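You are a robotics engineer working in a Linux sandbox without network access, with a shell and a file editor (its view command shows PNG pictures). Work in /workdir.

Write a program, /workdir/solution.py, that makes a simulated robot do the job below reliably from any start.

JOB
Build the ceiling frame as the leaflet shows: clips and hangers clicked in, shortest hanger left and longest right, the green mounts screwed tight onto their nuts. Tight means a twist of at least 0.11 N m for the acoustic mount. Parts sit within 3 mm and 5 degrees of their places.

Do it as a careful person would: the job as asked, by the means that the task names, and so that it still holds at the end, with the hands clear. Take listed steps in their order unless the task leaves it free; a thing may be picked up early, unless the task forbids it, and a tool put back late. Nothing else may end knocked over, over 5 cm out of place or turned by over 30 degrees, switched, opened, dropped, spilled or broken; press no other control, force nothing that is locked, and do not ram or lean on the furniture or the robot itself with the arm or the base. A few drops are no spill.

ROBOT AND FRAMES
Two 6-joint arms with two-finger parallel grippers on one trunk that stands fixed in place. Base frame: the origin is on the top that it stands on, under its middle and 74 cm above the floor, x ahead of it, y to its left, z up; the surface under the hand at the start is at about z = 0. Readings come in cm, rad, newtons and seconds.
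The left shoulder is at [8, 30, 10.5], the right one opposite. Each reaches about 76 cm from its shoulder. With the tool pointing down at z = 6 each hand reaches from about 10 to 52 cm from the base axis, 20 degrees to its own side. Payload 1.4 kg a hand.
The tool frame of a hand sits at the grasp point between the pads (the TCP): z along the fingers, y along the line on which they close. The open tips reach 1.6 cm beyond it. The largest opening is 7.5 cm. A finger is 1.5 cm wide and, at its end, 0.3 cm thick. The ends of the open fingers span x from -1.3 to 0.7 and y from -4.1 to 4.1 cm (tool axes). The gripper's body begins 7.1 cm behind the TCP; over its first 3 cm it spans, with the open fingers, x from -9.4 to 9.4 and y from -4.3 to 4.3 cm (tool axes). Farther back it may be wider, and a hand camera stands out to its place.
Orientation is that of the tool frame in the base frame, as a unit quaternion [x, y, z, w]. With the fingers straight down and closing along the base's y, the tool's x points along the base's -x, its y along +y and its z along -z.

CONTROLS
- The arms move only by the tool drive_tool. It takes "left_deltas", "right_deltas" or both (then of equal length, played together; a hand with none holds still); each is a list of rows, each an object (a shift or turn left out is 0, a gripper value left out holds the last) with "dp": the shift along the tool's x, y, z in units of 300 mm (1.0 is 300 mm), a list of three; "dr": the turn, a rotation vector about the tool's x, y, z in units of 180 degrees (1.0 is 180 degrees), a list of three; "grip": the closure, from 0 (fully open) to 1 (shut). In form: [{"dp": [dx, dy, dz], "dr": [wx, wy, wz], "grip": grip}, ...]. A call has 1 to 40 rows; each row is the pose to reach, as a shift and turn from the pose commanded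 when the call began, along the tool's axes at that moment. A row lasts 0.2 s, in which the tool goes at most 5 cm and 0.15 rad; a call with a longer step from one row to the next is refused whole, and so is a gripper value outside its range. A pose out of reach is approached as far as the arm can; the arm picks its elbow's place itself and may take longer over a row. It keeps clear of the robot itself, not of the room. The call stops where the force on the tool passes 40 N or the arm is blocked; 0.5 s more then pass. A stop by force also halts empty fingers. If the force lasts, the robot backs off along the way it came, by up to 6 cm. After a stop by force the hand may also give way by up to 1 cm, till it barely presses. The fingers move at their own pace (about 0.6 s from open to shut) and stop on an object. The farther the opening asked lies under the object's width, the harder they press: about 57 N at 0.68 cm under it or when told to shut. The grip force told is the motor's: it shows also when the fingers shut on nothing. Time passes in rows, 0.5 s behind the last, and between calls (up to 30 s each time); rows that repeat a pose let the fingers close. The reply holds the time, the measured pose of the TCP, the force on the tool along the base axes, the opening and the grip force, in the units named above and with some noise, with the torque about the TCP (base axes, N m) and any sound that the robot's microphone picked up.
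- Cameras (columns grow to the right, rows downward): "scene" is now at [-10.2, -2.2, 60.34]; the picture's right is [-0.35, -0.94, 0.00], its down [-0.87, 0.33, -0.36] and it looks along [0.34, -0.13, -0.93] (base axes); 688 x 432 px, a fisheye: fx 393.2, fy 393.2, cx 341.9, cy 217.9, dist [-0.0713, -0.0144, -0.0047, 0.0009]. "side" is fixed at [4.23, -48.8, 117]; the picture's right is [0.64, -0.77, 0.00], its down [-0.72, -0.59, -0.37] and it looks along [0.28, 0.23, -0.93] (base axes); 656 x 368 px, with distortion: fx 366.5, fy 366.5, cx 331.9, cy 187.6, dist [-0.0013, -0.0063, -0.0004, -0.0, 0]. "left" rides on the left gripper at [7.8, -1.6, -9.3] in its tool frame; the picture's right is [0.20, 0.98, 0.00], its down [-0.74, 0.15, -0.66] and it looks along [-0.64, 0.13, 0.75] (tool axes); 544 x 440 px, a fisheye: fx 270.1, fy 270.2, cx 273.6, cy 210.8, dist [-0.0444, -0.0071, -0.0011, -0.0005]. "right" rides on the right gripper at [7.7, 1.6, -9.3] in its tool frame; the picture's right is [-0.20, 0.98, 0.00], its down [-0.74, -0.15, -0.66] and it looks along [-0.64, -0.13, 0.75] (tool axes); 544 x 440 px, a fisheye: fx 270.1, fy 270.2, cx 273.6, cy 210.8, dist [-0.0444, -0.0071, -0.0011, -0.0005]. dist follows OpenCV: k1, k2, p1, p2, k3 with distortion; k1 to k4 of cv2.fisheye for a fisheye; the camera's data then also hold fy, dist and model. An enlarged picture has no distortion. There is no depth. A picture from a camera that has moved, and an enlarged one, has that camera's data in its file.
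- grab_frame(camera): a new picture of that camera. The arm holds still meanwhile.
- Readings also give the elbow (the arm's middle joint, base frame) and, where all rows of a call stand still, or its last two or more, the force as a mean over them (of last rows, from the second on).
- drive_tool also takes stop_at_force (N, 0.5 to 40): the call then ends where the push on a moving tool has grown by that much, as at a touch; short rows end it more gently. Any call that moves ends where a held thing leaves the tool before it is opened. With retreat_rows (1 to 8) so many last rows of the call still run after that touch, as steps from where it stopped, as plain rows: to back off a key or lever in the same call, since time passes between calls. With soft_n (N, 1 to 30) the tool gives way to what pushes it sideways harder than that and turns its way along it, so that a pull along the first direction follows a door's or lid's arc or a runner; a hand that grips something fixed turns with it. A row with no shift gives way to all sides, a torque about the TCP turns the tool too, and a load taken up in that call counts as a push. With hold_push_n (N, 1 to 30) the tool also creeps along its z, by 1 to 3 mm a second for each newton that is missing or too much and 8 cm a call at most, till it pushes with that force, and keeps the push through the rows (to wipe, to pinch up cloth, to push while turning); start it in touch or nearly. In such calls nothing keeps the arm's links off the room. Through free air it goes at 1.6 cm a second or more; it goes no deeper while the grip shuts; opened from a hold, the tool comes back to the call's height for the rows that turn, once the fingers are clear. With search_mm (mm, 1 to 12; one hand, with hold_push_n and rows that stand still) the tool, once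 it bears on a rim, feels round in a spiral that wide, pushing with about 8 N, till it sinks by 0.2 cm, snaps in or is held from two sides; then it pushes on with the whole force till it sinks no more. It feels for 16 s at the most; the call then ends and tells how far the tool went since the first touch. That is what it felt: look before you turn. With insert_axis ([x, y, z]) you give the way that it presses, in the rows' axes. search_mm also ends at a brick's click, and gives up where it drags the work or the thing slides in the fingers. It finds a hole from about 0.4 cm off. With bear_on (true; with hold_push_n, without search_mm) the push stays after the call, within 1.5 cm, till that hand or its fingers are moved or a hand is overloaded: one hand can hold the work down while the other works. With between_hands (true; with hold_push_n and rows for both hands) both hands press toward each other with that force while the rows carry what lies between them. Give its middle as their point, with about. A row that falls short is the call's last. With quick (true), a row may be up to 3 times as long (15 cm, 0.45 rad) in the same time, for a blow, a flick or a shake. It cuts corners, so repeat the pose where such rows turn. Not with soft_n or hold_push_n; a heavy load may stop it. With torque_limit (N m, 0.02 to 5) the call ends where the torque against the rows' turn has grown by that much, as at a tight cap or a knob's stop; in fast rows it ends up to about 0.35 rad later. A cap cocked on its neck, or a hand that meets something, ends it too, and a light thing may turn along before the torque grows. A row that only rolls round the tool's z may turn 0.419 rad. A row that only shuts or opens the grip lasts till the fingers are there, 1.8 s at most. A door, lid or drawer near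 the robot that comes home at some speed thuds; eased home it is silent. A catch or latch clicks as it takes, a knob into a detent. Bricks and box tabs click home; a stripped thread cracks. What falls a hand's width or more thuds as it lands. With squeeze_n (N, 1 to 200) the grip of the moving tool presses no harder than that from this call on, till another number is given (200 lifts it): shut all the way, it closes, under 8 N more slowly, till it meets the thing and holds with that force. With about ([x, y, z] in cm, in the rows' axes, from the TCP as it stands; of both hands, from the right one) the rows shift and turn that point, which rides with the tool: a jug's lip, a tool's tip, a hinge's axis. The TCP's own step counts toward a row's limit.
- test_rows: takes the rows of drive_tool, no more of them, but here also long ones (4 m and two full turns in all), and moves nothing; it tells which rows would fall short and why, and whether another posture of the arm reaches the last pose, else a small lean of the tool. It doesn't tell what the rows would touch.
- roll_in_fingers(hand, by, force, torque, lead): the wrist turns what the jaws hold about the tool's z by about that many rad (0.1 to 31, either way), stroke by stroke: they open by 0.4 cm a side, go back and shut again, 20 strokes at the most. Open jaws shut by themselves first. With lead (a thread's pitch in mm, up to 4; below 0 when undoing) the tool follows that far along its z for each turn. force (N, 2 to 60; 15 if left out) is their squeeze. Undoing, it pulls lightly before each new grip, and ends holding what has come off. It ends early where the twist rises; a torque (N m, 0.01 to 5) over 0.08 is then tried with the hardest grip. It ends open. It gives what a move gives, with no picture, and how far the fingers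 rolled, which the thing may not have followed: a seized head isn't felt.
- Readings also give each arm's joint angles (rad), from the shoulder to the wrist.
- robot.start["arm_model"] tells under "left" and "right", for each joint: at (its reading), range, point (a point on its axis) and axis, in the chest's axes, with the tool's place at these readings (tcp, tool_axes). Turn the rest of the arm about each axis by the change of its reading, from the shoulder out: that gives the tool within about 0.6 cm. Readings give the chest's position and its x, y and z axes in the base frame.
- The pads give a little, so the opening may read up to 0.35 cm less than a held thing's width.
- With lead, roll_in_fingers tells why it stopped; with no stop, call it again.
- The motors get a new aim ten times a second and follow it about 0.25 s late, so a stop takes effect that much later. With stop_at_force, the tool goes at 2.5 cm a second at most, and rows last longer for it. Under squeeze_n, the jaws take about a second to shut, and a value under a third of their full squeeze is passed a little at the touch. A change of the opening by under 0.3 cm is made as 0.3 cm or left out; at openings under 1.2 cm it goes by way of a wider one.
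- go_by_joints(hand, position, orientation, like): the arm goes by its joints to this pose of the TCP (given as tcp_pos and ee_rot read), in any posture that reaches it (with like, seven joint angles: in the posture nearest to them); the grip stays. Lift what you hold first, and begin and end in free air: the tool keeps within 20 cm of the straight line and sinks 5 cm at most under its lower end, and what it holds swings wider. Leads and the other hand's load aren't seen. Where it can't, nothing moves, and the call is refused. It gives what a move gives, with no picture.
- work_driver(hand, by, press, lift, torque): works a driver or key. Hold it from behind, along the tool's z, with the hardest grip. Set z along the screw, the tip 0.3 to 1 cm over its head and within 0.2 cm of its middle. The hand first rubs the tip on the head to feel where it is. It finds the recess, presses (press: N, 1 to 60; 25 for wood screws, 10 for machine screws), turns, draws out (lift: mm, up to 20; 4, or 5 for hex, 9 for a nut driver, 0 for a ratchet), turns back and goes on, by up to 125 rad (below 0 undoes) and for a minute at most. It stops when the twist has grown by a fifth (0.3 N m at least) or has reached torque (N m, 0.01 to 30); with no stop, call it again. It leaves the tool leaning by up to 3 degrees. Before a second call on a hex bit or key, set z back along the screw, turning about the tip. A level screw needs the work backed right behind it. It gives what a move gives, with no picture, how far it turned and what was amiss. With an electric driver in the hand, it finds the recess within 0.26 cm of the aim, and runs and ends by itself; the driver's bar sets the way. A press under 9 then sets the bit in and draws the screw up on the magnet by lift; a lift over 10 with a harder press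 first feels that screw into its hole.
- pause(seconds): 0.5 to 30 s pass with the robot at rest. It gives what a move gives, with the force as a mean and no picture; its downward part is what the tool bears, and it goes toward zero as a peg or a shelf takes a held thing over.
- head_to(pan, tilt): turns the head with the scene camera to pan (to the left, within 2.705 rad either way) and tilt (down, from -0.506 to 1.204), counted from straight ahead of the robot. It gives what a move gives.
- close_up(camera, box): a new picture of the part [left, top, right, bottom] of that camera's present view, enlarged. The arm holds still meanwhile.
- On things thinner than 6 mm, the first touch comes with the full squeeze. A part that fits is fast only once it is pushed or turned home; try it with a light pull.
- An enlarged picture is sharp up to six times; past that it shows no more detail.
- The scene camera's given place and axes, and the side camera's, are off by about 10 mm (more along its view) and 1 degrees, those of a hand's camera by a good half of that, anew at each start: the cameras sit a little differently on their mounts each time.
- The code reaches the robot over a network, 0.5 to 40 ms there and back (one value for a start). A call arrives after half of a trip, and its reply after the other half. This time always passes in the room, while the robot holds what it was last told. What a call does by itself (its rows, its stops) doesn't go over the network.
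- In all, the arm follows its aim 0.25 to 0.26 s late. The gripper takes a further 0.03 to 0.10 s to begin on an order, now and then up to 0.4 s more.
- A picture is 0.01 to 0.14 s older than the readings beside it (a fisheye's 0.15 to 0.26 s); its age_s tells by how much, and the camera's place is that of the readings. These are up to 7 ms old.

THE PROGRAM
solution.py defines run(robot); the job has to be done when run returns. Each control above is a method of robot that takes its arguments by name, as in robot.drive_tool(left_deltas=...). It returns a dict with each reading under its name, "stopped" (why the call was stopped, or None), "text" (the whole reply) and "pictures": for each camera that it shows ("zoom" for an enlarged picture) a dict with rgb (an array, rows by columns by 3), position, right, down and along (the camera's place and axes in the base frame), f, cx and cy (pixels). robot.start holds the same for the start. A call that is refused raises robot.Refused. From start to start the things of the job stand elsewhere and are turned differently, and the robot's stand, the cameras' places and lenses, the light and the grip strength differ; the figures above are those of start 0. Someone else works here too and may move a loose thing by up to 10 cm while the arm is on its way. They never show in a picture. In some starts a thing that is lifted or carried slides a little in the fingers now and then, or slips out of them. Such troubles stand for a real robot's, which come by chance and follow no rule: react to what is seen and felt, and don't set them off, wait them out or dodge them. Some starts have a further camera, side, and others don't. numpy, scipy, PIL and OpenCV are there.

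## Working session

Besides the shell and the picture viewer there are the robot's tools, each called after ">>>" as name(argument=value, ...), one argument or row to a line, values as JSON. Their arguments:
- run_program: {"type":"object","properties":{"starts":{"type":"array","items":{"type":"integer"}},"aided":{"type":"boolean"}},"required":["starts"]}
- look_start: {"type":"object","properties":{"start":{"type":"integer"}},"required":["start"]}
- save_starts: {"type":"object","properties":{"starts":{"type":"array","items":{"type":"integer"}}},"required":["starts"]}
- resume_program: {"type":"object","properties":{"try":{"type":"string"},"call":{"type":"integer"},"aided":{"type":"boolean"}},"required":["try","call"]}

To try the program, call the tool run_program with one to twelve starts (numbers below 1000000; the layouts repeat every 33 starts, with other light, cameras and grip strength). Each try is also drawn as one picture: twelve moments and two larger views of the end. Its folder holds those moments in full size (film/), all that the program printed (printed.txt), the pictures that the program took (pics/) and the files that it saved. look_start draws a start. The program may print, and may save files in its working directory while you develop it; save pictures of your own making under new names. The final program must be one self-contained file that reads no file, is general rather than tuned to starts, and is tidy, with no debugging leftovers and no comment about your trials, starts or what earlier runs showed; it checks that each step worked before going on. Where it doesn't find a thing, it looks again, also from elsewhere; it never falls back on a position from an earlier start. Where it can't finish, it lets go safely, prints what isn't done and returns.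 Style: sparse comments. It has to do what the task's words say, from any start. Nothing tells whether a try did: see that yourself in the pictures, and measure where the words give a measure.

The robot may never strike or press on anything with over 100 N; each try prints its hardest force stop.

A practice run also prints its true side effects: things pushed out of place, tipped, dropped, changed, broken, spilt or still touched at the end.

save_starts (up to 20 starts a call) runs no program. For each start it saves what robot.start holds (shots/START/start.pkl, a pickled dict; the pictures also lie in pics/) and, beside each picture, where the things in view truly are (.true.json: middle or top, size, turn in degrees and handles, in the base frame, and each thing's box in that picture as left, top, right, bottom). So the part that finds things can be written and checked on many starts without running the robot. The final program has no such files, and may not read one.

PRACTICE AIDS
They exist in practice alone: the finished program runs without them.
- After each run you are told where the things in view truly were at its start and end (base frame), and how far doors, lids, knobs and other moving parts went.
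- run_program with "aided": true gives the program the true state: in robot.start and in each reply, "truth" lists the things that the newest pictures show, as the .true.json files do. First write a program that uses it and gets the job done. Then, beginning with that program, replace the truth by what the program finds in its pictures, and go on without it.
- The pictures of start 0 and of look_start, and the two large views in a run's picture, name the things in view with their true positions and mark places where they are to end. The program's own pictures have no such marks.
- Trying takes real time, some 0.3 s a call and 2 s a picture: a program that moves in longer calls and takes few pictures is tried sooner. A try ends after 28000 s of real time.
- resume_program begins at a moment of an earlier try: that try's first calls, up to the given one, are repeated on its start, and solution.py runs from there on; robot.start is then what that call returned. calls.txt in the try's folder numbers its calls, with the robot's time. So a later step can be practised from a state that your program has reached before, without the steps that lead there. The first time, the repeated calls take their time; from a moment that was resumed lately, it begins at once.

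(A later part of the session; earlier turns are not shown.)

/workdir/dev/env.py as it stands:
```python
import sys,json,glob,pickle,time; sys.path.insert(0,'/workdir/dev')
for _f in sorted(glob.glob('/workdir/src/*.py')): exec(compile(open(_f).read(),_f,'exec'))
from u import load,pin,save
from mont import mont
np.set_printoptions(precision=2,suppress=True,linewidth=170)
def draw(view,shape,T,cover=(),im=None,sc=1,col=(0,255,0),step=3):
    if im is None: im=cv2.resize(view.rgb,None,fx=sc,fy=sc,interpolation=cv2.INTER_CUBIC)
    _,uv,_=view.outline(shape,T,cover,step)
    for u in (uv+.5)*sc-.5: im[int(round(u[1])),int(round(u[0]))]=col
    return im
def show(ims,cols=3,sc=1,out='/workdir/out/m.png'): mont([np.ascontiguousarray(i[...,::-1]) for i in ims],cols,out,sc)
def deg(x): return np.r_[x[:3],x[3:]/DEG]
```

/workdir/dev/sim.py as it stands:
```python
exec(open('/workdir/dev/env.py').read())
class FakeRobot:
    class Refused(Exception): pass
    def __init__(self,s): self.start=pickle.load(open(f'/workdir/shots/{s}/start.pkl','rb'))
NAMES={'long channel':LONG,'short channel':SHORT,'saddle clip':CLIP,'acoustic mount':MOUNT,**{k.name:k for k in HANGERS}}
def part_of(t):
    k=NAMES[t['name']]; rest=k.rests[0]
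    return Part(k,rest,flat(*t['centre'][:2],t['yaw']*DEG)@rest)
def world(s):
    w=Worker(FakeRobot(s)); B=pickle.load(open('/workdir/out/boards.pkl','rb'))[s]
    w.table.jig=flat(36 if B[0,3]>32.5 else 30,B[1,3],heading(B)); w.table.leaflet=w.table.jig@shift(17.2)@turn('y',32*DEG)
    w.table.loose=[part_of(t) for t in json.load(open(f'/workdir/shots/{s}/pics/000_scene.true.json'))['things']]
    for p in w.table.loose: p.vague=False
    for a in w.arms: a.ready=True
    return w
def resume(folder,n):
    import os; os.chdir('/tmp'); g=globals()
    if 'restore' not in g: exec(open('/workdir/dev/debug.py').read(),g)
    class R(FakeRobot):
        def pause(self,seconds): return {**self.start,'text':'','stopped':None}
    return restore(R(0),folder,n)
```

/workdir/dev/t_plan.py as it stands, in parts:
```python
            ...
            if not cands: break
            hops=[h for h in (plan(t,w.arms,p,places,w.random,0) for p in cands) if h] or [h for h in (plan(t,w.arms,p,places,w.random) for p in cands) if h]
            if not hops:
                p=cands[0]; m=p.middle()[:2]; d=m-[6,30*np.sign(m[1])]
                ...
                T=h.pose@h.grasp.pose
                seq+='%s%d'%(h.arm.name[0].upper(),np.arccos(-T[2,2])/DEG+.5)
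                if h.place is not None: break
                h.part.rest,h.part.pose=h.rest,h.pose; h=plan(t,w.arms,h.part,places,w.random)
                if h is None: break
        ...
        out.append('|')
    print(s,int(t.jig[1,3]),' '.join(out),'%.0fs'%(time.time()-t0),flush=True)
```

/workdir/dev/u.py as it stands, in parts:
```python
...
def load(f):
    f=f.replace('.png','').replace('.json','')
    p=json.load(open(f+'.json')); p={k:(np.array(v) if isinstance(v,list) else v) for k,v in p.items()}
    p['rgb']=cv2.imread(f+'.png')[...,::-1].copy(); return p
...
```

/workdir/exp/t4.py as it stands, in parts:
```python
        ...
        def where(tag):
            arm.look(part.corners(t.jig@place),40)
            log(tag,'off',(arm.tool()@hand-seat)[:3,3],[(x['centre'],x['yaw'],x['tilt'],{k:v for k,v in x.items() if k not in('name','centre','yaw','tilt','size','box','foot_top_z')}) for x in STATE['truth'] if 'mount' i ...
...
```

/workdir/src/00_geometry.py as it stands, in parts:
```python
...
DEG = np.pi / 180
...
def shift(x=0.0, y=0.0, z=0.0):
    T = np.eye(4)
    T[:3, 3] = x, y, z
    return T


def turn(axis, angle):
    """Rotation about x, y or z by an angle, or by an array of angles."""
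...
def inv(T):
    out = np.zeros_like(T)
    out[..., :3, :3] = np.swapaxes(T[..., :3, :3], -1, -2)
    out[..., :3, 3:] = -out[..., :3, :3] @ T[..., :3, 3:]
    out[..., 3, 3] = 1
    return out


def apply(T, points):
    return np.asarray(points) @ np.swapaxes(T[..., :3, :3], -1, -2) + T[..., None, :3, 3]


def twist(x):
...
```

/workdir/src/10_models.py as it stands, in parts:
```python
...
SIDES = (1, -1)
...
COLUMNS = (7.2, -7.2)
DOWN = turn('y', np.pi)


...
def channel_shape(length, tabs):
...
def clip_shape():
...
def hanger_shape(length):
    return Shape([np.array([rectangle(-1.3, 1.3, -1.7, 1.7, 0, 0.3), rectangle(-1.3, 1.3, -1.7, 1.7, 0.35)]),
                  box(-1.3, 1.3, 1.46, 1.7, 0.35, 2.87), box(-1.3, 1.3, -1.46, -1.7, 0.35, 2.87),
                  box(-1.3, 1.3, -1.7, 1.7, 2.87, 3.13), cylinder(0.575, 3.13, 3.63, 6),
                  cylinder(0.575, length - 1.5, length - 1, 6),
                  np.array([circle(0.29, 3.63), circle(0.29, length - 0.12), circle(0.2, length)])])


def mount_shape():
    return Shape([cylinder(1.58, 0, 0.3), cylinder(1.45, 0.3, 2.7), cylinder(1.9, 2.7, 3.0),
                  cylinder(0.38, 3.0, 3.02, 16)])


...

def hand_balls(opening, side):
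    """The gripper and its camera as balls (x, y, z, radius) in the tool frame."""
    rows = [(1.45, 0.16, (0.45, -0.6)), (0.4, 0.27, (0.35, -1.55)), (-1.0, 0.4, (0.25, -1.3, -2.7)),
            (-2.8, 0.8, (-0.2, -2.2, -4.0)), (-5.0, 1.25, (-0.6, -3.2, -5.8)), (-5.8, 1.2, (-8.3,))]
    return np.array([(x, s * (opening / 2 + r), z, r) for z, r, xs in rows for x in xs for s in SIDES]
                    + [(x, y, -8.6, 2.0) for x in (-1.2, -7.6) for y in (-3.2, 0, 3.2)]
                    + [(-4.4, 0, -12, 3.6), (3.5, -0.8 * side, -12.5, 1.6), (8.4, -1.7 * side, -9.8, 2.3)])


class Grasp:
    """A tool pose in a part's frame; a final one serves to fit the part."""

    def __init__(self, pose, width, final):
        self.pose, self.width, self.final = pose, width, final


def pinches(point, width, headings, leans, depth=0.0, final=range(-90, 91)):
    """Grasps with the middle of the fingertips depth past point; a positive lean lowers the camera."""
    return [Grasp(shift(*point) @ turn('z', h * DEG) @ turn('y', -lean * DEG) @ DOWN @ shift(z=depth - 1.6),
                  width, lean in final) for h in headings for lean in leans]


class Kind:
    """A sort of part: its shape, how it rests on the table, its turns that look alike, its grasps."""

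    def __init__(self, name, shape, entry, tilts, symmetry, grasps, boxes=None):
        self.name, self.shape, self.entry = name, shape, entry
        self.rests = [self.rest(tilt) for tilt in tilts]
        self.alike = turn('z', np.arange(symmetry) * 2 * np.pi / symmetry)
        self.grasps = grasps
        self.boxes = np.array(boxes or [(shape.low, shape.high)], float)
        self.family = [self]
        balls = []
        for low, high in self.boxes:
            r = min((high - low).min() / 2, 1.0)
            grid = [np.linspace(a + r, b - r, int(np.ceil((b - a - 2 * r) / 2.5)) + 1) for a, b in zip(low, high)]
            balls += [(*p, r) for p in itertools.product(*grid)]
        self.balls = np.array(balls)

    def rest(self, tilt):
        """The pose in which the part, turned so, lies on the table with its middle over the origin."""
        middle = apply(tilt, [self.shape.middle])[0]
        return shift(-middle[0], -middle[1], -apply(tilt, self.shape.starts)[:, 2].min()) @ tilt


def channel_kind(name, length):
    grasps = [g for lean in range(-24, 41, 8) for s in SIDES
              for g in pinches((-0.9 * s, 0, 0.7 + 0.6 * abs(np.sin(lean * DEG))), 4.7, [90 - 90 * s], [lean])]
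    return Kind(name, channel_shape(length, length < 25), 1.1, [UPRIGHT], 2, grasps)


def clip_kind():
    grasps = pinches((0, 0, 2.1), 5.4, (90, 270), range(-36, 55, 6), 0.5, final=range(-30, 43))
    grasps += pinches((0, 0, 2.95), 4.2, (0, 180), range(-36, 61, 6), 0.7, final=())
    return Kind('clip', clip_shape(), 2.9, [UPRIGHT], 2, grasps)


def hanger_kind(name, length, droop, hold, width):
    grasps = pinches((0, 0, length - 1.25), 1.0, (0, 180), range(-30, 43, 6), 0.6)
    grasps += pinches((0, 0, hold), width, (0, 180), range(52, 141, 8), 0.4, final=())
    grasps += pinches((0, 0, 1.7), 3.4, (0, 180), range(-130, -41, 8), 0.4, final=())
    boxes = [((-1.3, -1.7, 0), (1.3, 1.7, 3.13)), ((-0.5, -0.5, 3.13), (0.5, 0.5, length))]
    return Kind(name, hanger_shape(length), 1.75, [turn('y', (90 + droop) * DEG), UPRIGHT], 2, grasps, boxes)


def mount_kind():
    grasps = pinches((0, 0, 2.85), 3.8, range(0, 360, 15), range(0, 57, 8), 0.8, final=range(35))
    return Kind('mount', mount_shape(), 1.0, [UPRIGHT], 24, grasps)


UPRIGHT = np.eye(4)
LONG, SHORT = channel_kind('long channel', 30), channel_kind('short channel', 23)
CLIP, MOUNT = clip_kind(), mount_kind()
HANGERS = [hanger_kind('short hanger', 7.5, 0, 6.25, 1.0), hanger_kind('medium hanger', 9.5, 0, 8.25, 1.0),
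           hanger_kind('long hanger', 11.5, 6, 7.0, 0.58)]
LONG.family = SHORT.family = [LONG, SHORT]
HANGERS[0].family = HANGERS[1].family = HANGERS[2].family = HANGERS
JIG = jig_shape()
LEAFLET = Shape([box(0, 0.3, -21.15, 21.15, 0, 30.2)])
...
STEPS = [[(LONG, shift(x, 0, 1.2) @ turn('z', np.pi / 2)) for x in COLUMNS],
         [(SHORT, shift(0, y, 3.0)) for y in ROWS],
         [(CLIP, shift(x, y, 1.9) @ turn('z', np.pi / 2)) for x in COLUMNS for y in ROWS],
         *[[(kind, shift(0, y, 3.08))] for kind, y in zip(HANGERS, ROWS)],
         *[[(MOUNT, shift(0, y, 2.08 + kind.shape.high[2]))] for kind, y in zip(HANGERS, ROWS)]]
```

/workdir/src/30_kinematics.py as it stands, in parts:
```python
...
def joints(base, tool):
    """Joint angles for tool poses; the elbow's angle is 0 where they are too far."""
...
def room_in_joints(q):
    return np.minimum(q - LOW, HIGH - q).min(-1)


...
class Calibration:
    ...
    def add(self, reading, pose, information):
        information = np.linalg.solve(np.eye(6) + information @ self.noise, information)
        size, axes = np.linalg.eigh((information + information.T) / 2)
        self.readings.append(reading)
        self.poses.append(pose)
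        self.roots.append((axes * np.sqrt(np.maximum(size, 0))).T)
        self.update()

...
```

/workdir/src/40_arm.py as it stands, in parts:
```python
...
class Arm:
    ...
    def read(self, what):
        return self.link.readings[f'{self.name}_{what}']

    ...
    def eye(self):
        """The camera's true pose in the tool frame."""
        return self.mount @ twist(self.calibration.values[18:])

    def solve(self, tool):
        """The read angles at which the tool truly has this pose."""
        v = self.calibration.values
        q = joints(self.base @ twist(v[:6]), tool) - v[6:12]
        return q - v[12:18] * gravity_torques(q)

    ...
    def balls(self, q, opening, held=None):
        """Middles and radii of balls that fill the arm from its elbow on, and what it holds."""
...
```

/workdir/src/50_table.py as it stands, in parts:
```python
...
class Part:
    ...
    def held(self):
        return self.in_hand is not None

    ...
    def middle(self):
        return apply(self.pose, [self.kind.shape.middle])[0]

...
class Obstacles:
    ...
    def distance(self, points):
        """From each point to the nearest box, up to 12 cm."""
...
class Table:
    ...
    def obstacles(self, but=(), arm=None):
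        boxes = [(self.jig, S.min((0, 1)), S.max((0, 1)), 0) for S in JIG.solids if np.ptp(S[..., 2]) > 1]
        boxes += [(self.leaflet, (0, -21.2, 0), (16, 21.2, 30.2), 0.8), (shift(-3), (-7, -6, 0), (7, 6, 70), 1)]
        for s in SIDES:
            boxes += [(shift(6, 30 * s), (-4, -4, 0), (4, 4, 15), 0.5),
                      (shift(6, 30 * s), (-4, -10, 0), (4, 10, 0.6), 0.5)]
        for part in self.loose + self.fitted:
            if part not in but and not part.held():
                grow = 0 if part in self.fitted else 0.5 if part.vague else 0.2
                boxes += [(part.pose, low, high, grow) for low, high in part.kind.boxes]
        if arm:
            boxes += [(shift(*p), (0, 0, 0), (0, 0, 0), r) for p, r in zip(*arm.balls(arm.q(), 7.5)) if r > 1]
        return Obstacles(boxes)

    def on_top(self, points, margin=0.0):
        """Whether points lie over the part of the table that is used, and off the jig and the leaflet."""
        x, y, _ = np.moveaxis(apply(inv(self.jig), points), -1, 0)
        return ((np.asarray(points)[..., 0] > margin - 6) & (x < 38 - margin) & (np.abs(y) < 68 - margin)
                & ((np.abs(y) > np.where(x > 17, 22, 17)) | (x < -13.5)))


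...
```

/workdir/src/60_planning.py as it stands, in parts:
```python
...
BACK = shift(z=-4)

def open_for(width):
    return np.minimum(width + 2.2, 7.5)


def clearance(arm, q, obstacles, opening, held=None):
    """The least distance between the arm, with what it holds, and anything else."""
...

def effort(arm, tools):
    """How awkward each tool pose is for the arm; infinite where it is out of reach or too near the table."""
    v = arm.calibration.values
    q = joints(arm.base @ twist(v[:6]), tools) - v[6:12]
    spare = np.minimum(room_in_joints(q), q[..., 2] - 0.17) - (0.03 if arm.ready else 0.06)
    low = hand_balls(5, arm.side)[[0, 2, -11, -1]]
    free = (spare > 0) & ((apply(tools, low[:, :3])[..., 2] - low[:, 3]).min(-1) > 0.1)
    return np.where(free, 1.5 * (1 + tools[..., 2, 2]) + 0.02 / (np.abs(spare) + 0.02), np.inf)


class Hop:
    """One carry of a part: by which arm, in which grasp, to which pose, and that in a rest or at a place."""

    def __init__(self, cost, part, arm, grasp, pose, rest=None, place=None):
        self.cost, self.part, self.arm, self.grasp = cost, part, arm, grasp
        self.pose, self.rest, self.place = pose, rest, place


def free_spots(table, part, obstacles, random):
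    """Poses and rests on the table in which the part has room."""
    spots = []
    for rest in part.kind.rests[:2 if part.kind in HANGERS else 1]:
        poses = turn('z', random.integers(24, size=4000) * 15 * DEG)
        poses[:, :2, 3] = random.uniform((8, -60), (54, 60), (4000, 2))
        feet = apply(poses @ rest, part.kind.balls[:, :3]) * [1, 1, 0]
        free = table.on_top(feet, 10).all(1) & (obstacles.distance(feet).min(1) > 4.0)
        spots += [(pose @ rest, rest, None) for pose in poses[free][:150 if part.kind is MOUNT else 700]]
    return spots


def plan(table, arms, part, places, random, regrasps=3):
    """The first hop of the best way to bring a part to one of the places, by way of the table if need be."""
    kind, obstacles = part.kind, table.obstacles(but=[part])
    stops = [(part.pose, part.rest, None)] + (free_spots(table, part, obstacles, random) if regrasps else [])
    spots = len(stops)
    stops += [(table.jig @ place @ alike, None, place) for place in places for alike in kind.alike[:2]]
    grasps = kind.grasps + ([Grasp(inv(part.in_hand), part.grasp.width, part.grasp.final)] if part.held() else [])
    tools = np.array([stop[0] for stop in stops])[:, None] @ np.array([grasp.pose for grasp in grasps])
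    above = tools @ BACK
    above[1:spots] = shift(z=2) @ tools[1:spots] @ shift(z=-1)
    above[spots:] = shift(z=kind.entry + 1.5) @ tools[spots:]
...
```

```bash
cd /workdir && python3 - <<'E'
s=open('src/10_models.py').read()
a=s.index('def hand_balls'); b=s.index('class Kind:')
s=s[:a]+'''def hand_balls(opening, side):
    """The gripper and its camera as balls (x, y, z, radius) in the tool frame."""
    finger = [(0.45, 1.45, 0.16), (-0.6, 1.45, 0.16), (0.35, 0.4, 0.27), (-1.55, 0.4, 0.25), (0.25, -1, 0.4),
              (-1.3, -1, 0.35), (-2.7, -1, 0.3), (-0.2, -2.8, 0.8), (-2.2, -2.8, 0.65), (-4.1, -2.8, 0.5),
              (-0.6, -5, 1.25), (-3.2, -5, 1.0), (-5.9, -5, 0.8), (-8.3, -5.8, 1.0)]
    return np.array([(x, s * (opening / 2 + r), z, r) for x, z, r in finger for s in SIDES]
                    + [(x, y, -8.6, 2.0) for x in (-1.2, -7.6) for y in (-3.2, 0, 3.2)]
                    + [(-4.4, 0, -12, 3.6), (3.5, -0.8 * side, -12.5, 1.6), (8.4, -1.7 * side, -9.8, 2.3)])


class Grasp:
    """A tool pose in a part's frame. A final one serves to fit the part, a rough one only to shift it."""

    def __init__(self, pose, width, final=False, rough=False, price=0.0):
        self.pose, self.width, self.final, self.rough, self.price = pose, width, final, rough, price


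def pinches(point, width, headings, leans, depth, final=(), tilt=np.eye(4), **traits):
    """Grasps with the middle of the fingertips depth past point; a positive lean lowers the camera."""
    return [Grasp(shift(*point) @ inv(tilt) @ turn('z', h * DEG) @ turn('y', -lean * DEG) @ DOWN
                  @ shift(z=depth - 1.6), width, lean in final, **traits) for h in headings for lean in leans]


'''+s[b:]
a=s.index('def channel_kind'); b=s.index('UPRIGHT = np.eye(4)')
s=s[:a]+'''def channel_kind(name, length):
    grasps = [grasp for lean in range(-24, 41, 8) for s in SIDES for x in (0, 3, -3, 6, -6)
              for grasp in pinches((x - 0.9 * s, 0, 0.7 + 0.6 * abs(np.sin(lean * DEG))), 4.7, [90 - 90 * s],
                                   [lean], 0, [lean], price=abs(x) / 4)]
    return Kind(name, channel_shape(length, length < 25), 1.1, [UPRIGHT], 2, grasps)


def clip_kind():
    grasps = pinches((0, 0, 2.1), 5.4, (90, 270), range(-36, 55, 6), 0.5, range(-30, 43))
    grasps += pinches((0, 0, 2.95), 4.2, (0, 180), range(-36, 61, 6), 0.7)
    grasps += pinches((0, 0, 2.4), 5.4, (65, 115, 245, 295), range(36, 55, 6), 0.5, rough=True, price=2)
    grasps += pinches((0, 0, 2.8), 4.6, (-22, 22, 158, 202), range(36, 55, 6), 0.7, rough=True, price=2)
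    return Kind('clip', clip_shape(), 2.9, [UPRIGHT], 2, grasps)


def hanger_kind(name, length, droop, hold, width):
    lying = turn('y', (90 + droop) * DEG)
    grasps = pinches((0, 0, length - 1.25), 1.0, (0, 180), range(-30, 43, 6), 0.6, range(-30, 43))
    grasps += pinches((0, 0, hold), width, (0, 180), range(52, 141, 8), 0.4)
    grasps += pinches((-0.3, 0, 1.8), 3.4, (0, 180), range(-24, 49, 8), 0.4, tilt=lying, price=0.3)
    grasps += pinches((-0.9, 0, 1.6), 4.0, [h for h in range(0, 360, 30) if h % 180], range(16, 49, 8), 0.4,
                      tilt=lying, rough=True, price=2)
    boxes = [((-1.3, -1.7, 0), (1.3, 1.7, 3.13)), ((-0.5, -0.5, 3.13), (0.5, 0.5, length))]
    return Kind(name, hanger_shape(length), 1.75, [lying, UPRIGHT], 2, grasps, boxes)


def mount_kind():
    grasps = pinches((0, 0, 2.85), 3.8, range(0, 360, 15), range(0, 57, 8), 0.8, range(41))
    return Kind('mount', mount_shape(), 1.0, [UPRIGHT], 24, grasps)


'''+s[b:]
open('src/10_models.py','w').write(s)

s=open('src/60_planning.py').read()
s=s.replace('''def open_for(width):
    return np.minimum(width + 2.2, 7.5)


''','')
a=s.index('def effort')
s=s[:a]+'''def effort(arm, tools):
    """How awkward each tool pose is for the arm; infinite where it is out of reach or too near the table."""
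    v = arm.calibration.values
    q = joints(arm.base @ twist(v[:6]), tools) - v[6:12]
    spare = np.minimum(room_in_joints(q), q[..., 2] - 0.17) - (0.015 if arm.held else 0.035)
    low = hand_balls(5, arm.side)[[0, 1, 2, 3, -11, -10, -1]]
    free = (spare > 0) & ((apply(tools, low[:, :3])[..., 2] - low[:, 3]).min(-1) > 0.1)
    return np.where(free, 1.5 * (1 + tools[..., 2, 2]) + 0.02 / (np.abs(spare) + 0.02), np.inf)


def opening_for(arm, tools, width, obstacles):
    """The widest of a few openings with which the hand has room in these poses, or None."""
    for opening in np.minimum(width + np.array([2.2, 1.6, 1.1]), 7.5):
        if clearance(arm, arm.solve(np.array(tools)), obstacles, opening).min() > 0.1:
            return opening


class Hop:
    """One carry of a part: by which arm, in which grasp, to which pose, and that in a rest or at a place."""

    def __init__(self, cost, part, arm, grasp, pose, rest, place=None):
        self.cost, self.part, self.arm, self.grasp = cost, part, arm, grasp
        self.pose, self.rest, self.place = pose, rest, place


def free_spots(table, part, obstacles, random, room):
    """Poses and rests on the table in which the part has room, many of them near where it is."""
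    spots = []
    for rest in part.kind.rests[:2 if part.kind in HANGERS else 1]:
        poses = turn('z', random.integers(24, size=4000) * 15 * DEG)
        poses[:, :2, 3] = random.uniform((8, -70), (56, 70), (4000, 2))
        poses[::4, :2, 3] = random.normal(part.middle()[:2], 9, (1000, 2))
        feet = apply(poses @ rest, part.kind.balls[:, :3]) * [1, 1, 0]
        free = table.on_top(feet, 10).all(1) & (obstacles.distance(feet).min(1) > room)
        spots += [(pose @ rest, rest, None) for pose in poses[free][:150 if part.kind is MOUNT else 700]]
    return spots


def plan(table, arms, part, places, random, regrasps, price):
    """The first hop of the best way to bring a part to one of the places, by way of the table if need be."""
    kind, obstacles = part.kind, table.obstacles(but=[part])
    stops = [(part.pose, part.rest, None)]
    stops += free_spots(table, part, obstacles, random, 4 - price / 2) if regrasps else []
    spots = len(stops)
    stops += [(table.jig @ place @ alike, None, place) for place in places for alike in kind.alike[:2]]
    grasps = [grasp for grasp in kind.grasps if grasp.price <= price] + [part.grasp] * part.held()
    holds = np.array([grasp.pose for grasp in grasps])
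    holds[-1] = inv(part.in_hand) if part.held() else holds[-1]
    tools = np.array([stop[0] for stop in stops])[:, None] @ holds
    above = tools @ BACK
    above[1:spots] = shift(z=2) @ tools[1:spots] @ shift(z=-1)
    above[spots:] = shift(z=kind.entry + 1.5) @ tools[spots:]
    cost = np.array([effort(arm, tools) + effort(arm, above) for arm in arms]) + [grasp.price for grasp in grasps]
    cost[:, spots:] *= [2 if grasp.final else np.inf for grasp in grasps]
    cost[:, np.outer([stop[1] is not part.rest for stop in stops], [grasp.rough for grasp in grasps])] = np.inf
    for a, arm in enumerate(arms):
        for tool in arm.failed:
            cost[a] += 2.0 * (np.abs(tools - tool) < [0.15, 0.15, 0.15, 1.5]).all((2, 3))
    checked = set()
    if part.held():
        first = [arm.held is part for arm in arms].index(True), 0, len(grasps) - 1
        cost[:, 0], cost[first] = np.inf, 0
        checked.add(first)

    def passes(a, p, g):
        if (a, p, g) not in checked:
            checked.add((a, p, g))
            way = tools[p, g], tools[p, g] @ shift(z=-1), above[p, g]
            if not opening_for(arms[a], way, grasps[g].width - 0.3 * (p >= spots), obstacles):
                cost[a, p, g] = np.inf
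        return np.isfinite(cost[a, p, g])

    for _ in range(600):
        ahead = [np.r_[np.full(spots, np.inf), np.zeros(len(stops) - spots)]]
        for _ in range(1 + regrasps):
            holding = (cost + ahead[-1][:, None])[:, 1:].min(1)
            ahead.append(np.minimum(ahead[0], 2.5 + (cost + holding[:, None]).min((0, 2))))
        total, p, hops = ahead[-1][0], 0, []
        if not np.isfinite(total):
            return None
        for remaining in ahead[-2::-1]:
            if p < spots:
                then = cost + remaining[:, None]
                then[:, 0] = np.inf
                a, g = np.unravel_index((cost[:, p] + then.min(1)).argmin(), holding.shape)
                hops.append((a, g, p, then[a, :, g].argmin()))
                p = hops[-1][3]
        if all([passes(a, p, g) and passes(a, to, g) for a, g, p, to in hops]):
            a, g, _, to = hops[0]
            return Hop(total, part, arms[a], grasps[g], *stops[to])
    return None


def next_hop(table, arms, parts, places, random):
    """The best hop for any of the parts; simple ways are tried first."""
    for regrasps, price in ((0, 0.8), (2, 0.8), (4, 3)):
        hops = [hop for part in parts if (hop := plan(table, arms, part, places, random, regrasps, price))]
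        if hops:
            return min(hops, key=lambda hop: hop.cost)


def turning_range(arm, seat, obstacles):
    """The longest row of tool poses, clockwise, in which the arm can hold the mount that sits at seat."""
    best = []
    for lean in range(0, 49, 6):
        grasps = pinches((0, 0, 2.85), 3.8, range(180, -360, -6), [lean], 0.8)
        tools = shift(*seat[:3, 3]) @ np.array([grasp.pose for grasp in grasps])
        q = arm.solve(np.array([tools, shift(z=1.5) @ tools]))
        free = ((room_in_joints(q) > 0.04) & (q[..., 2] > 0.25)).all(0) & (clearance(arm, q[0], obstacles, 5) > 0.6)
        ends = np.flatnonzero(np.diff(np.r_[0, free, 0])).reshape(-1, 2)
        for first, last in ends:
            if last - first > 1.1 * len(best):
                best = tools[first:last]
    return best
'''
open('src/60_planning.py','w').write(s)
s=open('dev/t_plan.py').read()
s=s.replace("""            hops=[h for h in (plan(t,w.arms,p,places,w.random,0) for p in cands) if h] or [h for h in (plan(t,w.arms,p,places,w.random) for p in cands) if h]
""","""            hops=[h for h in [next_hop(t,w.arms,cands,places,w.random)] if h]
""").replace("h=plan(t,w.arms,h.part,places,w.random)","h=next_hop(t,w.arms,[h.part],places,w.random)")
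s=s.replace("np.arccos(-T[2,2])/DEG+.5)","np.arccos(-T[2,2])/DEG+.5)+'r'*h.grasp.rough+'o'*(h.grasp.price>0 and not h.grasp.rough)")
s=s.replace("    print(s,int","    out+=[max(6*len(turning_range(a,t.jig@st[0][1],t.obstacles(but=[p for p in t.fitted if p.kind is MOUNT]))) for a in w.arms).__str__() for st in STEPS[-3:]]\n    print(s,int")
open('dev/t_plan.py','w').write(s)
E
(python3 dev/t_plan.py $(seq 0 2 32) > /tmp/p0.txt &  python3 dev/t_plan.py $(seq 1 2 32) > /tmp/p1.txt; wait); sort -n /tmp/p0.txt /tmp/p1.txt
```

```text
0 -16 R0 R0 | R8 L16 L24 | R6 R6 R6 R12 R30 R42R12 | L52R12 | L10L52R12 | L68R12 | L24 | L32R16 | | 162 150 150 3s
1 12 R16 L16 | L0 L8 L8 | R6 R18 R12 R6L0 R0L6 R18L6 | L52L6 | L16rL52L12 | L4L60L24 | L8 | L16L16 | | 246 150 144 6s
2 0 R0 R8 | R8 L8 L8 | R6 R6 R12 R18 R18 R18L12 | L2L52L12 | L42oL18 | L60R18 | L16 | L24 | | 204 144 144 3s
3 -11 R0 R8 | L8 R16 L24 | R6 R6 R6 R6 R12 R18 | L2L52R12 | L10L52R12 | L68R12 | L16 | L8R16 | | 144 150 144 3s
4 -16 R0 R0 | R8 L16 L24 | R0 R0 R6 R12 R24 R30R12 | L0oL52R12 | L24oL52R12 | L4L60R12 | L40 | L32R16 | | 162 150 150 4s
5 24 L0 L16 | L0 L0 L8 | L0 R12 R0L6 R6L6 R6L6 R12L6 | L34R52L6 | L32oR52L12 | L12R60L12 | L8 | FAIL(mount r59 rel85) | | 246 174 150 7s
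6 -17 R0 R16 | L16 L24o L0R0 | R6 R6 R6 R6 R18 R30 | L68R12 | L52R12 | L4L60R12 | L32 | L24R16 | | 168 150 144 3s
7 4 R8 L16 | L0 L8 L16 | R6 R6 R12 R12 R24 R18L6 | L8oL52L6 | L52L18 | L0oL60R18 | L16 | L24 | | 240 150 132 4s
8 23 L0 L0 | L0 L0 L8 | R12 L42 L42 R6L6 R6L6 R12L6 | L42oL6 | L40oR52L12 | L60L12 | L8 | L40 | | 246 174 150 5s
9 -16 R0 R8 | R8 L16 L24 | R6 R6 R6 R12 R18 R24 | L2L52R12 | L10R52R12 | L68R12 | L24 | L16R16 | | 162 150 150 4s
10 -15 R0 R0 | R0 L16 R0 | R6 R6 R6 R12 R12 R24R12 | L68R12 | L76R12 | L60R12 | L24 | R32 | | 156 162 150 3s
11 -1 R0 R8 | L0 L8 L16 | R0 R0 R6 R12 R6 R24 | L52L6 | L42oL18 | L68R12 | L8 | L24L16 | | 246 150 144 3s
12 23 L0 R8L0 | L0 L0 L8 | L6 R12 L12 R0L6 R6L6 R12L6 | L18R52L6 | L42oL12 | L60L12 | L16 | L32 | | 246 174 150 5s
13 -27 R0 R8 | R8 R8 R8 | R6 R12 R6 R12 R30 R36 | L52R6 | L52R12 | L60R12 | L32R8 | L48R16 | | 246 174 144 3s
14 -8 R0 R8 | L8 R8 L16 | R0 R6 R6 R6 R12 R24 | L2L52L12 | L52R12 | L0oL60R12 | L16 | L32 | | 150 150 144 4s
15 -16 R0 R32R0 | R8 L16 L40 | R0 R6 R6 R6 R6 R18 | L52R12 | L42oR12 | L60R12 | L24 | L32R16 | | 162 150 144 4s
16 23 L0 L16 | L0 L0 L8 | L12 R12 R6L6 R6L6 R6L6 R36L6 | L32rR52L6 | L18R52L12 | L60L12 | L8 | L32 | | 246 174 150 7s
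17 12 L8 R0L0 | L0 L8 L8 | R6 R18 R12 R0L0 R6L6 R0L6 | L10R52L6 | L42oL12 | L68L24 | L0 | L40L16 | | 246 150 138 6s
18 -16 R0 R0 | R8 L16 L40 | R0 R6 R6 R12 R24 R42R12 | L2L52R12 | L42oR12 | L60R12 | R24 | L40 | | 156 162 150 3s
19 -26 R0 R8 | R0 R8 R8 | R0 R6 R12 R36 R36 R48R6 | L68R6 | L42oR12 | L60R12 | R16 | L32R16 | | 246 174 144 3s
20 -28 R16 FAIL(long channel r34 rel34) | R0 R8 R16 | R6 R6 R12 R12 R36 FAIL(clip r67 rel-51) | L60R6 | L52R12 | L68R12 | R24 | L16R16 | | 246 180 144 5s
21 -25 R0 R8 | R8 R8 R32 | R6 R6 R18 R36 R42 R54R6 | L52R6 | L10R52R12 | L0oL60R12 | R32 | L16R16 | | 240 174 150 4s
22 -6 R0 R8 | L8 L16 R32 | R6 R6 R6 R6 R12 R18L12 | L2L52L12 | L76R12 | L0oL60R12 | L16 | L16R16 | | 150 144 138 5s
23 -16 R0 R8 | R8 L16 L40 | R0 R6 R6 R6 R12 R36 | L2L52R12 | L52R12 | L0oL60R12 | R24 | L40 | | 162 150 150 4s
24 25 L0 L8 | L0 L0 L8 | R12 L30 L36 R0L6 R0L0 R24L6 | L42oL6 | L34R52L12 | L4R60L12 | L16 | FAIL(mount r60 rel145) | | 246 180 132 6s
25 -6 R0 R8 | L8 R8 L16 | R0 R6 R6 R6 R12 R24 | L2L52L12 | L42oR18 | L0oL60R12 | L16 | L24 | | 162 144 138 4s
26 -8 R0 R8 | L8 L16 L0R0 | R6 R6 R6 R6 R12 R18 | L52L12 | L42oR18 | L68R12 | L16 | L24R16 | | 150 150 138 4s
27 -17 R0 R0 | R8 L16 L40o | R0 R6 R6 R6 R12 R18 | L2L52R12 | L10R52R12 | L68R12 | L32 | L16R16 | | 162 156 132 4s
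28 12 L0 R0L0 | L0 L8 L8 | R6 R18 R12 R0L6 R6L6 R12L6 | L42oL6 | L42oL12 | L4L60L24 | L8 | L40L16 | | 246 150 138 6s
29 9 R8 R16 | L0 L0 L8 | R0 R12 R6 R24 R0L0 R0L6 | L10L52L6 | L52L12 | L0oL60R18 | L24 | L40 | | 246 168 144 6s
30 23 L0 L8 | L0 L8 L8 | L12 R12 L12 L30 R6L6 R12L6 | L2R52L6 | L34R52L12 | L28R60L12 | L8 | L24 | | 246 174 150 5s
31 23 L0 L16 | L0 L0 L8 | L0 R12 L42 R0L6 R12L6 R24L6 | L26R52L6 | L68L12 | L16oL60L12 | L8 | L16 | | 246 174 150 6s
32 -6 R0 R8 | L8 R0 L16 | R6 R6 R6 R6 R12 R36L12 | L42oL12 | L2L52R12 | L68R12 | L32 | L16R16 | | 162 144 138 4s
```

```bash
cd /workdir && python3 - <<'E'
import cv2,json,numpy as np
ims=[]
for s in (5,24):
    for cam in ('scene','side','left'):
        import os
        f=f'shots/{s}/pics/000_{cam}.png'
        if not os.path.exists(f): continue
        im=cv2.imread(f); T=json.load(open(f.replace('.png','.true.json')))['things']
        ms=[t for t in T if 'mount' in t['name'] and t['centre'][0]>61]
        if not ms: continue
        l,t,r,b=ms[0]['box']; cx,cy=(l+r)//2,(t+b)//2
        im=cv2.copyMakeBorder(im,80,80,80,80,0)[int(cy):int(cy)+160,int(cx):int(cx)+160]
        im=cv2.resize(im,(400,400),interpolation=cv2.INTER_CUBIC); cv2.putText(im,f'{s} {cam}',(3,14),0,.5,(0,255,255),1); ims.append(im)
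cv2.imwrite('out/m.png',np.hstack(ims[:4]))
E
```

```text
Traceback (most recent call last):
  File "<stdin>", line 11, in <module>
KeyError: 'box'
```

View /workdir/out/m.png

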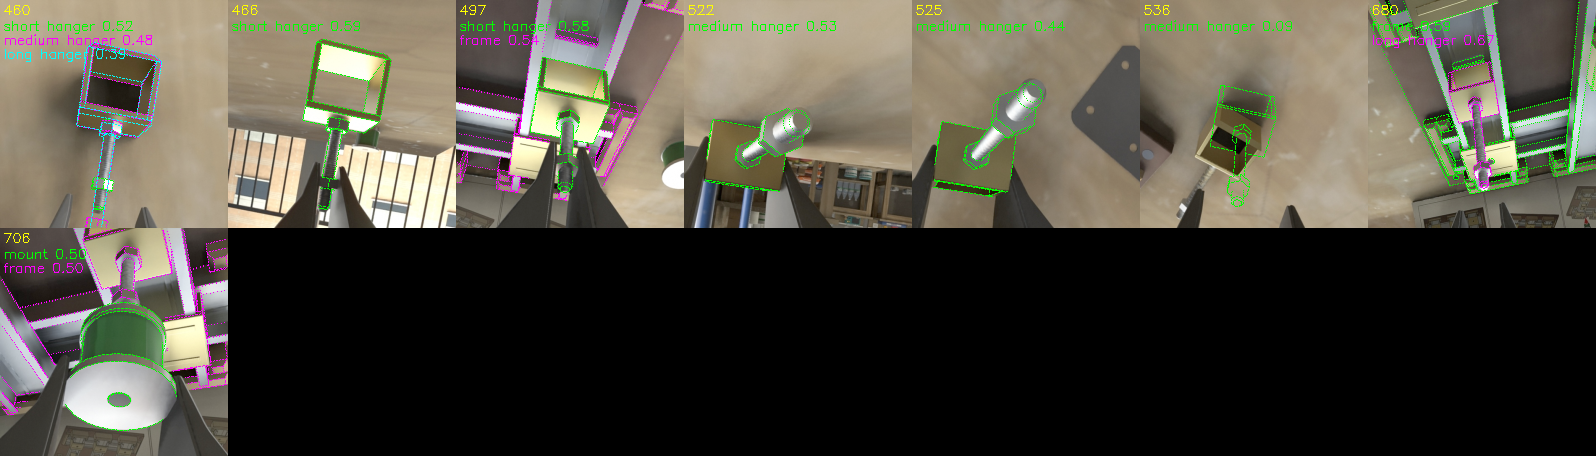

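```bash
cd /workdir && python3 - <<'E'
import cv2,os,numpy as np
ims=[cv2.imread(f) for f in ('shots/5/pics/000_scene.png','shots/5/pics/000_side.png','shots/24/pics/000_side.png','shots/24/pics/000_scene.png') if os.path.exists(f)][:2]
cv2.imwrite('out/m.png',np.hstack([cv2.resize(i,(int(i.shape[1]*430/i.shape[0]),430)) for i in ims]))
E
```

```text
(no output)
```

View /workdir/out/m.png

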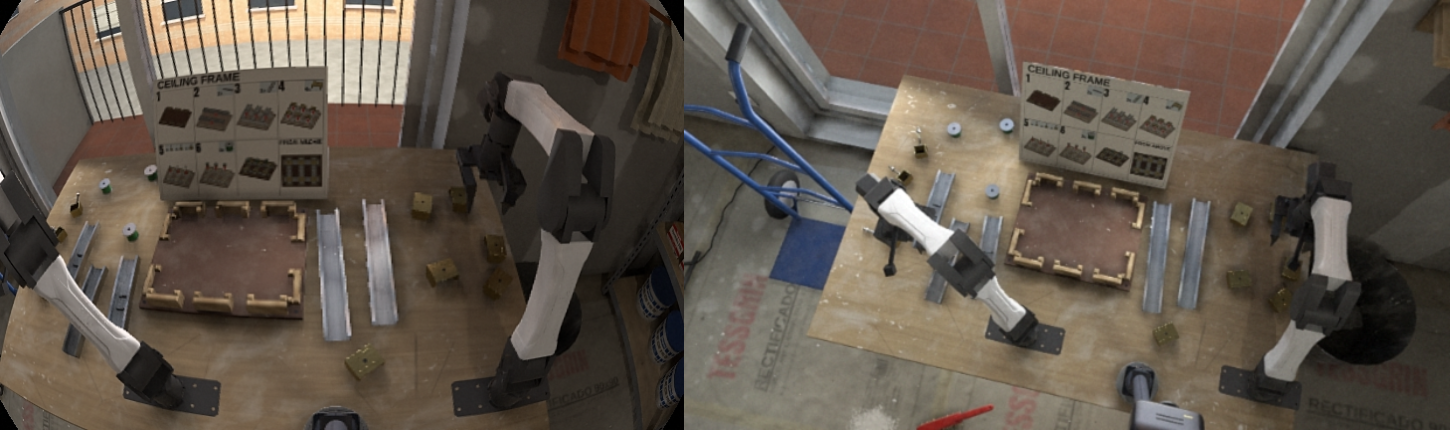

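```bash
cd /workdir && cat > /tmp/a.py <<'E'
exec(open('/workdir/dev/sim.py').read())
for s in (5,24):
    w=world(s); t=w.table; p=max((p for p in t.loose if p.kind is MOUNT),key=lambda p:p.middle()[0]); t.loose=[p]; ob=t.obstacles(but=[p]); arm=w.arms[0]
    print(s,apply(inv(t.jig),[p.middle()]))
    for tilt in (0,-10,10,-20,20):
        H,L=np.meshgrid(np.arange(-60,90,3.),np.arange(20,60,2.)); H,L=H.ravel(),L.ravel()
        T=shift(*p.middle()[:2],2.85)@turn('z',H*DEG)@turn('x',tilt*DEG)@turn('y',-L*DEG)@DOWN@shift(z=0.5-1.6)
        ok=np.isfinite(effort(arm,T)); c=np.minimum(*[clearance(arm,arm.solve(X[ok]),ob,4.9) for X in (T,T@BACK)]); i=np.argsort(-c)[:3]
        print(tilt,ok.sum(),[(H[ok][k],L[ok][k],round(c[k],2)) for k in i])
E
python3 /tmp/a.py | sed 's/np.float64//g'
```

```text
5 [[25.92 25.02  1.51]]
0 411 [((-39.0), (52.0), (0.25)), ((-39.0), (54.0), (0.16)), ((-42.0), (54.0), (0.16))]
-10 449 [((-30.0), (54.0), (0.36)), ((-30.0), (52.0), (0.35)), ((-27.0), (54.0), (0.33))]
10 411 [((-51.0), (50.0), (0.37)), ((-51.0), (52.0), (0.35)), ((-48.0), (52.0), (0.35))]
-20 541 [((-24.0), (54.0), (0.44)), ((-21.0), (52.0), (0.39)), ((-21.0), (54.0), (0.39))]
20 484 [((-60.0), (50.0), (0.51)), ((-60.0), (48.0), (0.33)), ((-57.0), (50.0), (0.29))]
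24 [[26.74 23.71  1.51]]
0 362 [((-39.0), (54.0), (-0.7)), ((-39.0), (52.0), (-0.8)), ((-30.0), (54.0), (-0.8))]
-10 400 [((-30.0), (54.0), (-0.3)), ((-27.0), (54.0), (-0.33)), ((-24.0), (54.0), (-0.4))]
10 360 [((-48.0), (52.0), (-0.5)), ((-45.0), (52.0), (-0.6)), ((-48.0), (50.0), (-0.64))]
-20 516 [((-24.0), (56.0), (-0.27)), ((-21.0), (56.0), (-0.27)), ((-21.0), (52.0), (-0.27))]
20 454 [((-60.0), (50.0), (-0.5)), ((-60.0), (46.0), (-0.5)), ((-54.0), (50.0), (-0.5))]
```

```bash
cd /workdir && python3 - <<'E'
s=open('src/50_table.py').read()
s=s.replace("""        boxes += [(self.leaflet, (0, -21.2, 0), (16, 21.2, 30.2), 0.8), (shift(-3), (-7, -6, 0), (7, 6, 70), 1)]
""","""        boxes += [(self.leaflet, LEAFLET.low, LEAFLET.high, 0.5), (self.leaflet, (0, -17, 0), (16, 17, 30), 0),
                  (shift(-3), (-7, -6, 0), (7, 6, 70), 1)]
""")
open('src/50_table.py','w').write(s)
E
python3 /tmp/a.py | sed 's/np.float64//g'
```

```text
5 [[25.92 25.02  1.51]]
0 411 [((-39.0), (52.0), (0.64)), ((-36.0), (52.0), (0.52)), ((-33.0), (52.0), (0.36))]
-10 449 [((-27.0), (50.0), (1.0)), ((-24.0), (50.0), (0.96)), ((-30.0), (52.0), (0.94))]
10 411 [((-51.0), (50.0), (0.72)), ((-51.0), (48.0), (0.57)), ((-48.0), (50.0), (0.56))]
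-20 541 [((-15.0), (46.0), (1.26)), ((-15.0), (48.0), (1.26)), ((-18.0), (48.0), (1.26))]
20 484 [((-60.0), (48.0), (0.68)), ((-60.0), (46.0), (0.51)), ((-60.0), (50.0), (0.51))]
24 [[26.74 23.71  1.51]]
0 362 [((-39.0), (54.0), (-0.35)), ((-36.0), (54.0), (-0.51)), ((-39.0), (52.0), (-0.53))]
-10 400 [((-30.0), (54.0), (0.09)), ((-27.0), (54.0), (0.02)), ((-24.0), (54.0), (-0.05))]
10 360 [((-48.0), (52.0), (-0.19)), ((-45.0), (52.0), (-0.3)), ((-48.0), (50.0), (-0.34))]
-20 516 [((-21.0), (54.0), (0.5)), ((-21.0), (52.0), (0.49)), ((-24.0), (56.0), (0.32))]
20 454 [((-57.0), (44.0), (-0.23)), ((-51.0), (50.0), (-0.28)), ((-54.0), (46.0), (-0.3))]
```

```bash
cd /workdir && python3 - <<'E'
s=open('src/10_models.py').read()
a=s.index('class Grasp:'); b=s.index('class Kind:')
s=s[:a]+'''class Grasp:
    """A tool pose in a part's frame. A final one serves to fit the part, a rough one only to shift it."""

    def __init__(self, pose, width, final, price):
        self.pose, self.width, self.final, self.price = pose, width, final, price
        self.rough = price >= 2


def pinches(point, width, headings, leans, depth, final=(), price=0.0, cants=(0,), tilt=UPRIGHT):
    """Grasps with the middle of the fingertips depth past point; a positive lean lowers the camera."""
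    return [Grasp(shift(*point) @ inv(tilt) @ turn('z', h * DEG) @ turn('x', cant * DEG) @ turn('y', -lean * DEG)
                  @ DOWN @ shift(z=depth - 1.6), width, lean in final, price + abs(cant) / 20)
            for h in headings for lean in leans for cant in cants]


'''+s[b:]
s=s.replace("UPRIGHT = np.eye(4)\nLONG","LONG").replace("DOWN = turn('y', np.pi)\n","UPRIGHT, DOWN = np.eye(4), turn('y', np.pi)\n")
a=s.index('def channel_kind'); b=s.index('LONG, SHORT =')
s=s[:a]+'''def channel_kind(name, length):
    grasps = []
    for lean, s in itertools.product(range(-24, 41, 8), SIDES):
        height, way = 0.7 + 0.6 * abs(np.sin(lean * DEG)), ([90 - 90 * s], [lean], 0)
        for x in (0, 3, -3, 6, -6):
            grasps += pinches((x - 0.9 * s, 0, height), 4.7, *way, final=[lean], price=abs(x) / 4)
        for x, y in itertools.product((3.5, -3.5), (2.05, -2.05)):
            grasps += pinches((x - 0.9 * s, y, height + 0.1), 0.6, *way, price=2)
    return Kind(name, channel_shape(length, length < 25), 1.1, [UPRIGHT], 2, grasps)


def clip_kind():
    grasps = pinches((0, 0, 2.1), 5.4, (90, 270), range(-36, 55, 6), 0.5, final=range(-30, 43))
    grasps += pinches((0, 0, 2.95), 4.2, (0, 180), range(-36, 61, 6), 0.7)
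    grasps += pinches((0, 0, 2.4), 5.4, (70, 90, 110, 250, 270, 290), (40, 46, 52), 0.5, price=2, cants=CANTS)
    return Kind('clip', clip_shape(), 2.9, [UPRIGHT], 2, grasps)


def hanger_kind(name, length, droop, hold, width):
    lying = turn('y', (90 + droop) * DEG)
    grasps = pinches((0, 0, length - 1.25), 1.0, (0, 180), range(-30, 43, 6), 0.6, final=range(-30, 43))
    grasps += pinches((0, 0, hold), width, (0, 180), range(52, 141, 8), 0.4)
    grasps += pinches((-0.4, 0, 1.8), 3.4, (0, 180), range(-24, 49, 8), 0.4, price=2, tilt=lying)
    grasps += pinches((-0.9, 0, 1.6), 4.0, [h for h in range(0, 360, 30) if h % 180], range(16, 49, 8), 0.4,
                      price=3, tilt=lying)
    boxes = [((-1.3, -1.7, 0), (1.3, 1.7, 3.13)), ((-0.5, -0.5, 3.13), (0.5, 0.5, length))]
    return Kind(name, hanger_shape(length), 1.75, [lying, UPRIGHT], 2, grasps, boxes)


def mount_kind():
    grasps = pinches((0, 0, 2.85), 3.8, range(0, 360, 15), range(0, 57, 8), 0.8, final=range(41))
    grasps += pinches((0, 0, 2.6), 3.8, range(0, 360, 8), (46, 52), 0.7, price=2, cants=CANTS)
    return Kind('mount', mount_shape(), 1.0, [UPRIGHT], 24, grasps)


CANTS = (0, 20, -20)
'''+s[b:]
open('src/10_models.py','w').write(s)
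s=open('src/60_planning.py').read()
s=s.replace("((0, 0.8), (2, 0.8), (4, 3))","((0, 0.8), (2, 0.8), (4, 4))").replace("4 - price / 2","4 - price / 3")
open('src/60_planning.py','w').write(s)
E
(python3 dev/t_plan.py 5 8 16 20 22 > /tmp/p0.txt &  python3 dev/t_plan.py 1 24 15 21 12 > /tmp/p1.txt; wait); sort -n /tmp/p0.txt /tmp/p1.txt
```

```text
1 12 R16 L16 | L0 L8 L8 | R6 R18 R12 R6L0 R0L6 R18L6 | L52L6 | L16rL52L12 | L4L60L24 | L8 | L16L16 | | 246 150 144 6s
5 24 L0 L16 | L0 L0 L8 | L0 R12 R0L6 R6L6 R6L6 R12L6 | L34R52L6 | L32rR52L12 | L12R60L12 | L8 | L52rL16 | | 246 174 150 8s
8 23 L0 L0 | L0 L0 L8 | R12 L42 L42 R6L6 R6L6 R12L6 | L32rR52L6 | L40rR52L12 | L60L12 | L8 | L40 | | 246 174 150 7s
12 23 L0 R8L0 | L0 L0 L8 | L6 R12 L12 R0L6 R6L6 R12L6 | L18R52L6 | L32rR52L12 | L60L12 | L16 | L32 | | 246 174 150 6s
15 -16 R0 R32R0 | R8 L16 L40 | R0 R6 R6 R6 R6 R18 | L52R12 | L8rL52R12 | L60R12 | L24 | L32R16 | | 162 150 144 5s
16 23 L0 L16 | L0 L0 L8 | L12 R12 R6L6 R6L6 R6L6 R36L6 | L32rR52L6 | L18R52L12 | L60L12 | L8 | L32 | | 246 174 150 7s
20 -28 R16 R0rR0 | R0 R8 R16 | R6 R6 R12 R12 R36 R52rR6 | L60R6 | L52R12 | L68R12 | R24 | L16R16 | | 246 180 144 4s
21 -25 R0 R8 | R8 R8 R32 | R6 R6 R18 R36 R42 R54R6 | L52R6 | L10R52R12 | R44L60R12 | R24 | L16R16 | | 240 174 150 4s
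22 -6 R0 R8 | L8 L16 R32 | R6 R6 R6 R6 R12 R18L12 | L2L52L12 | L76R12 | L0rL60R12 | L16 | L16R16 | | 150 144 138 5s
24 25 L0 L8 | L0 L0 L8 | R12 L30 L36 R0L6 R0L0 R24L6 | L16rL52L6 | L34R52L12 | L4R60L12 | L16 | L55rL16 | | 246 180 132 7s
```

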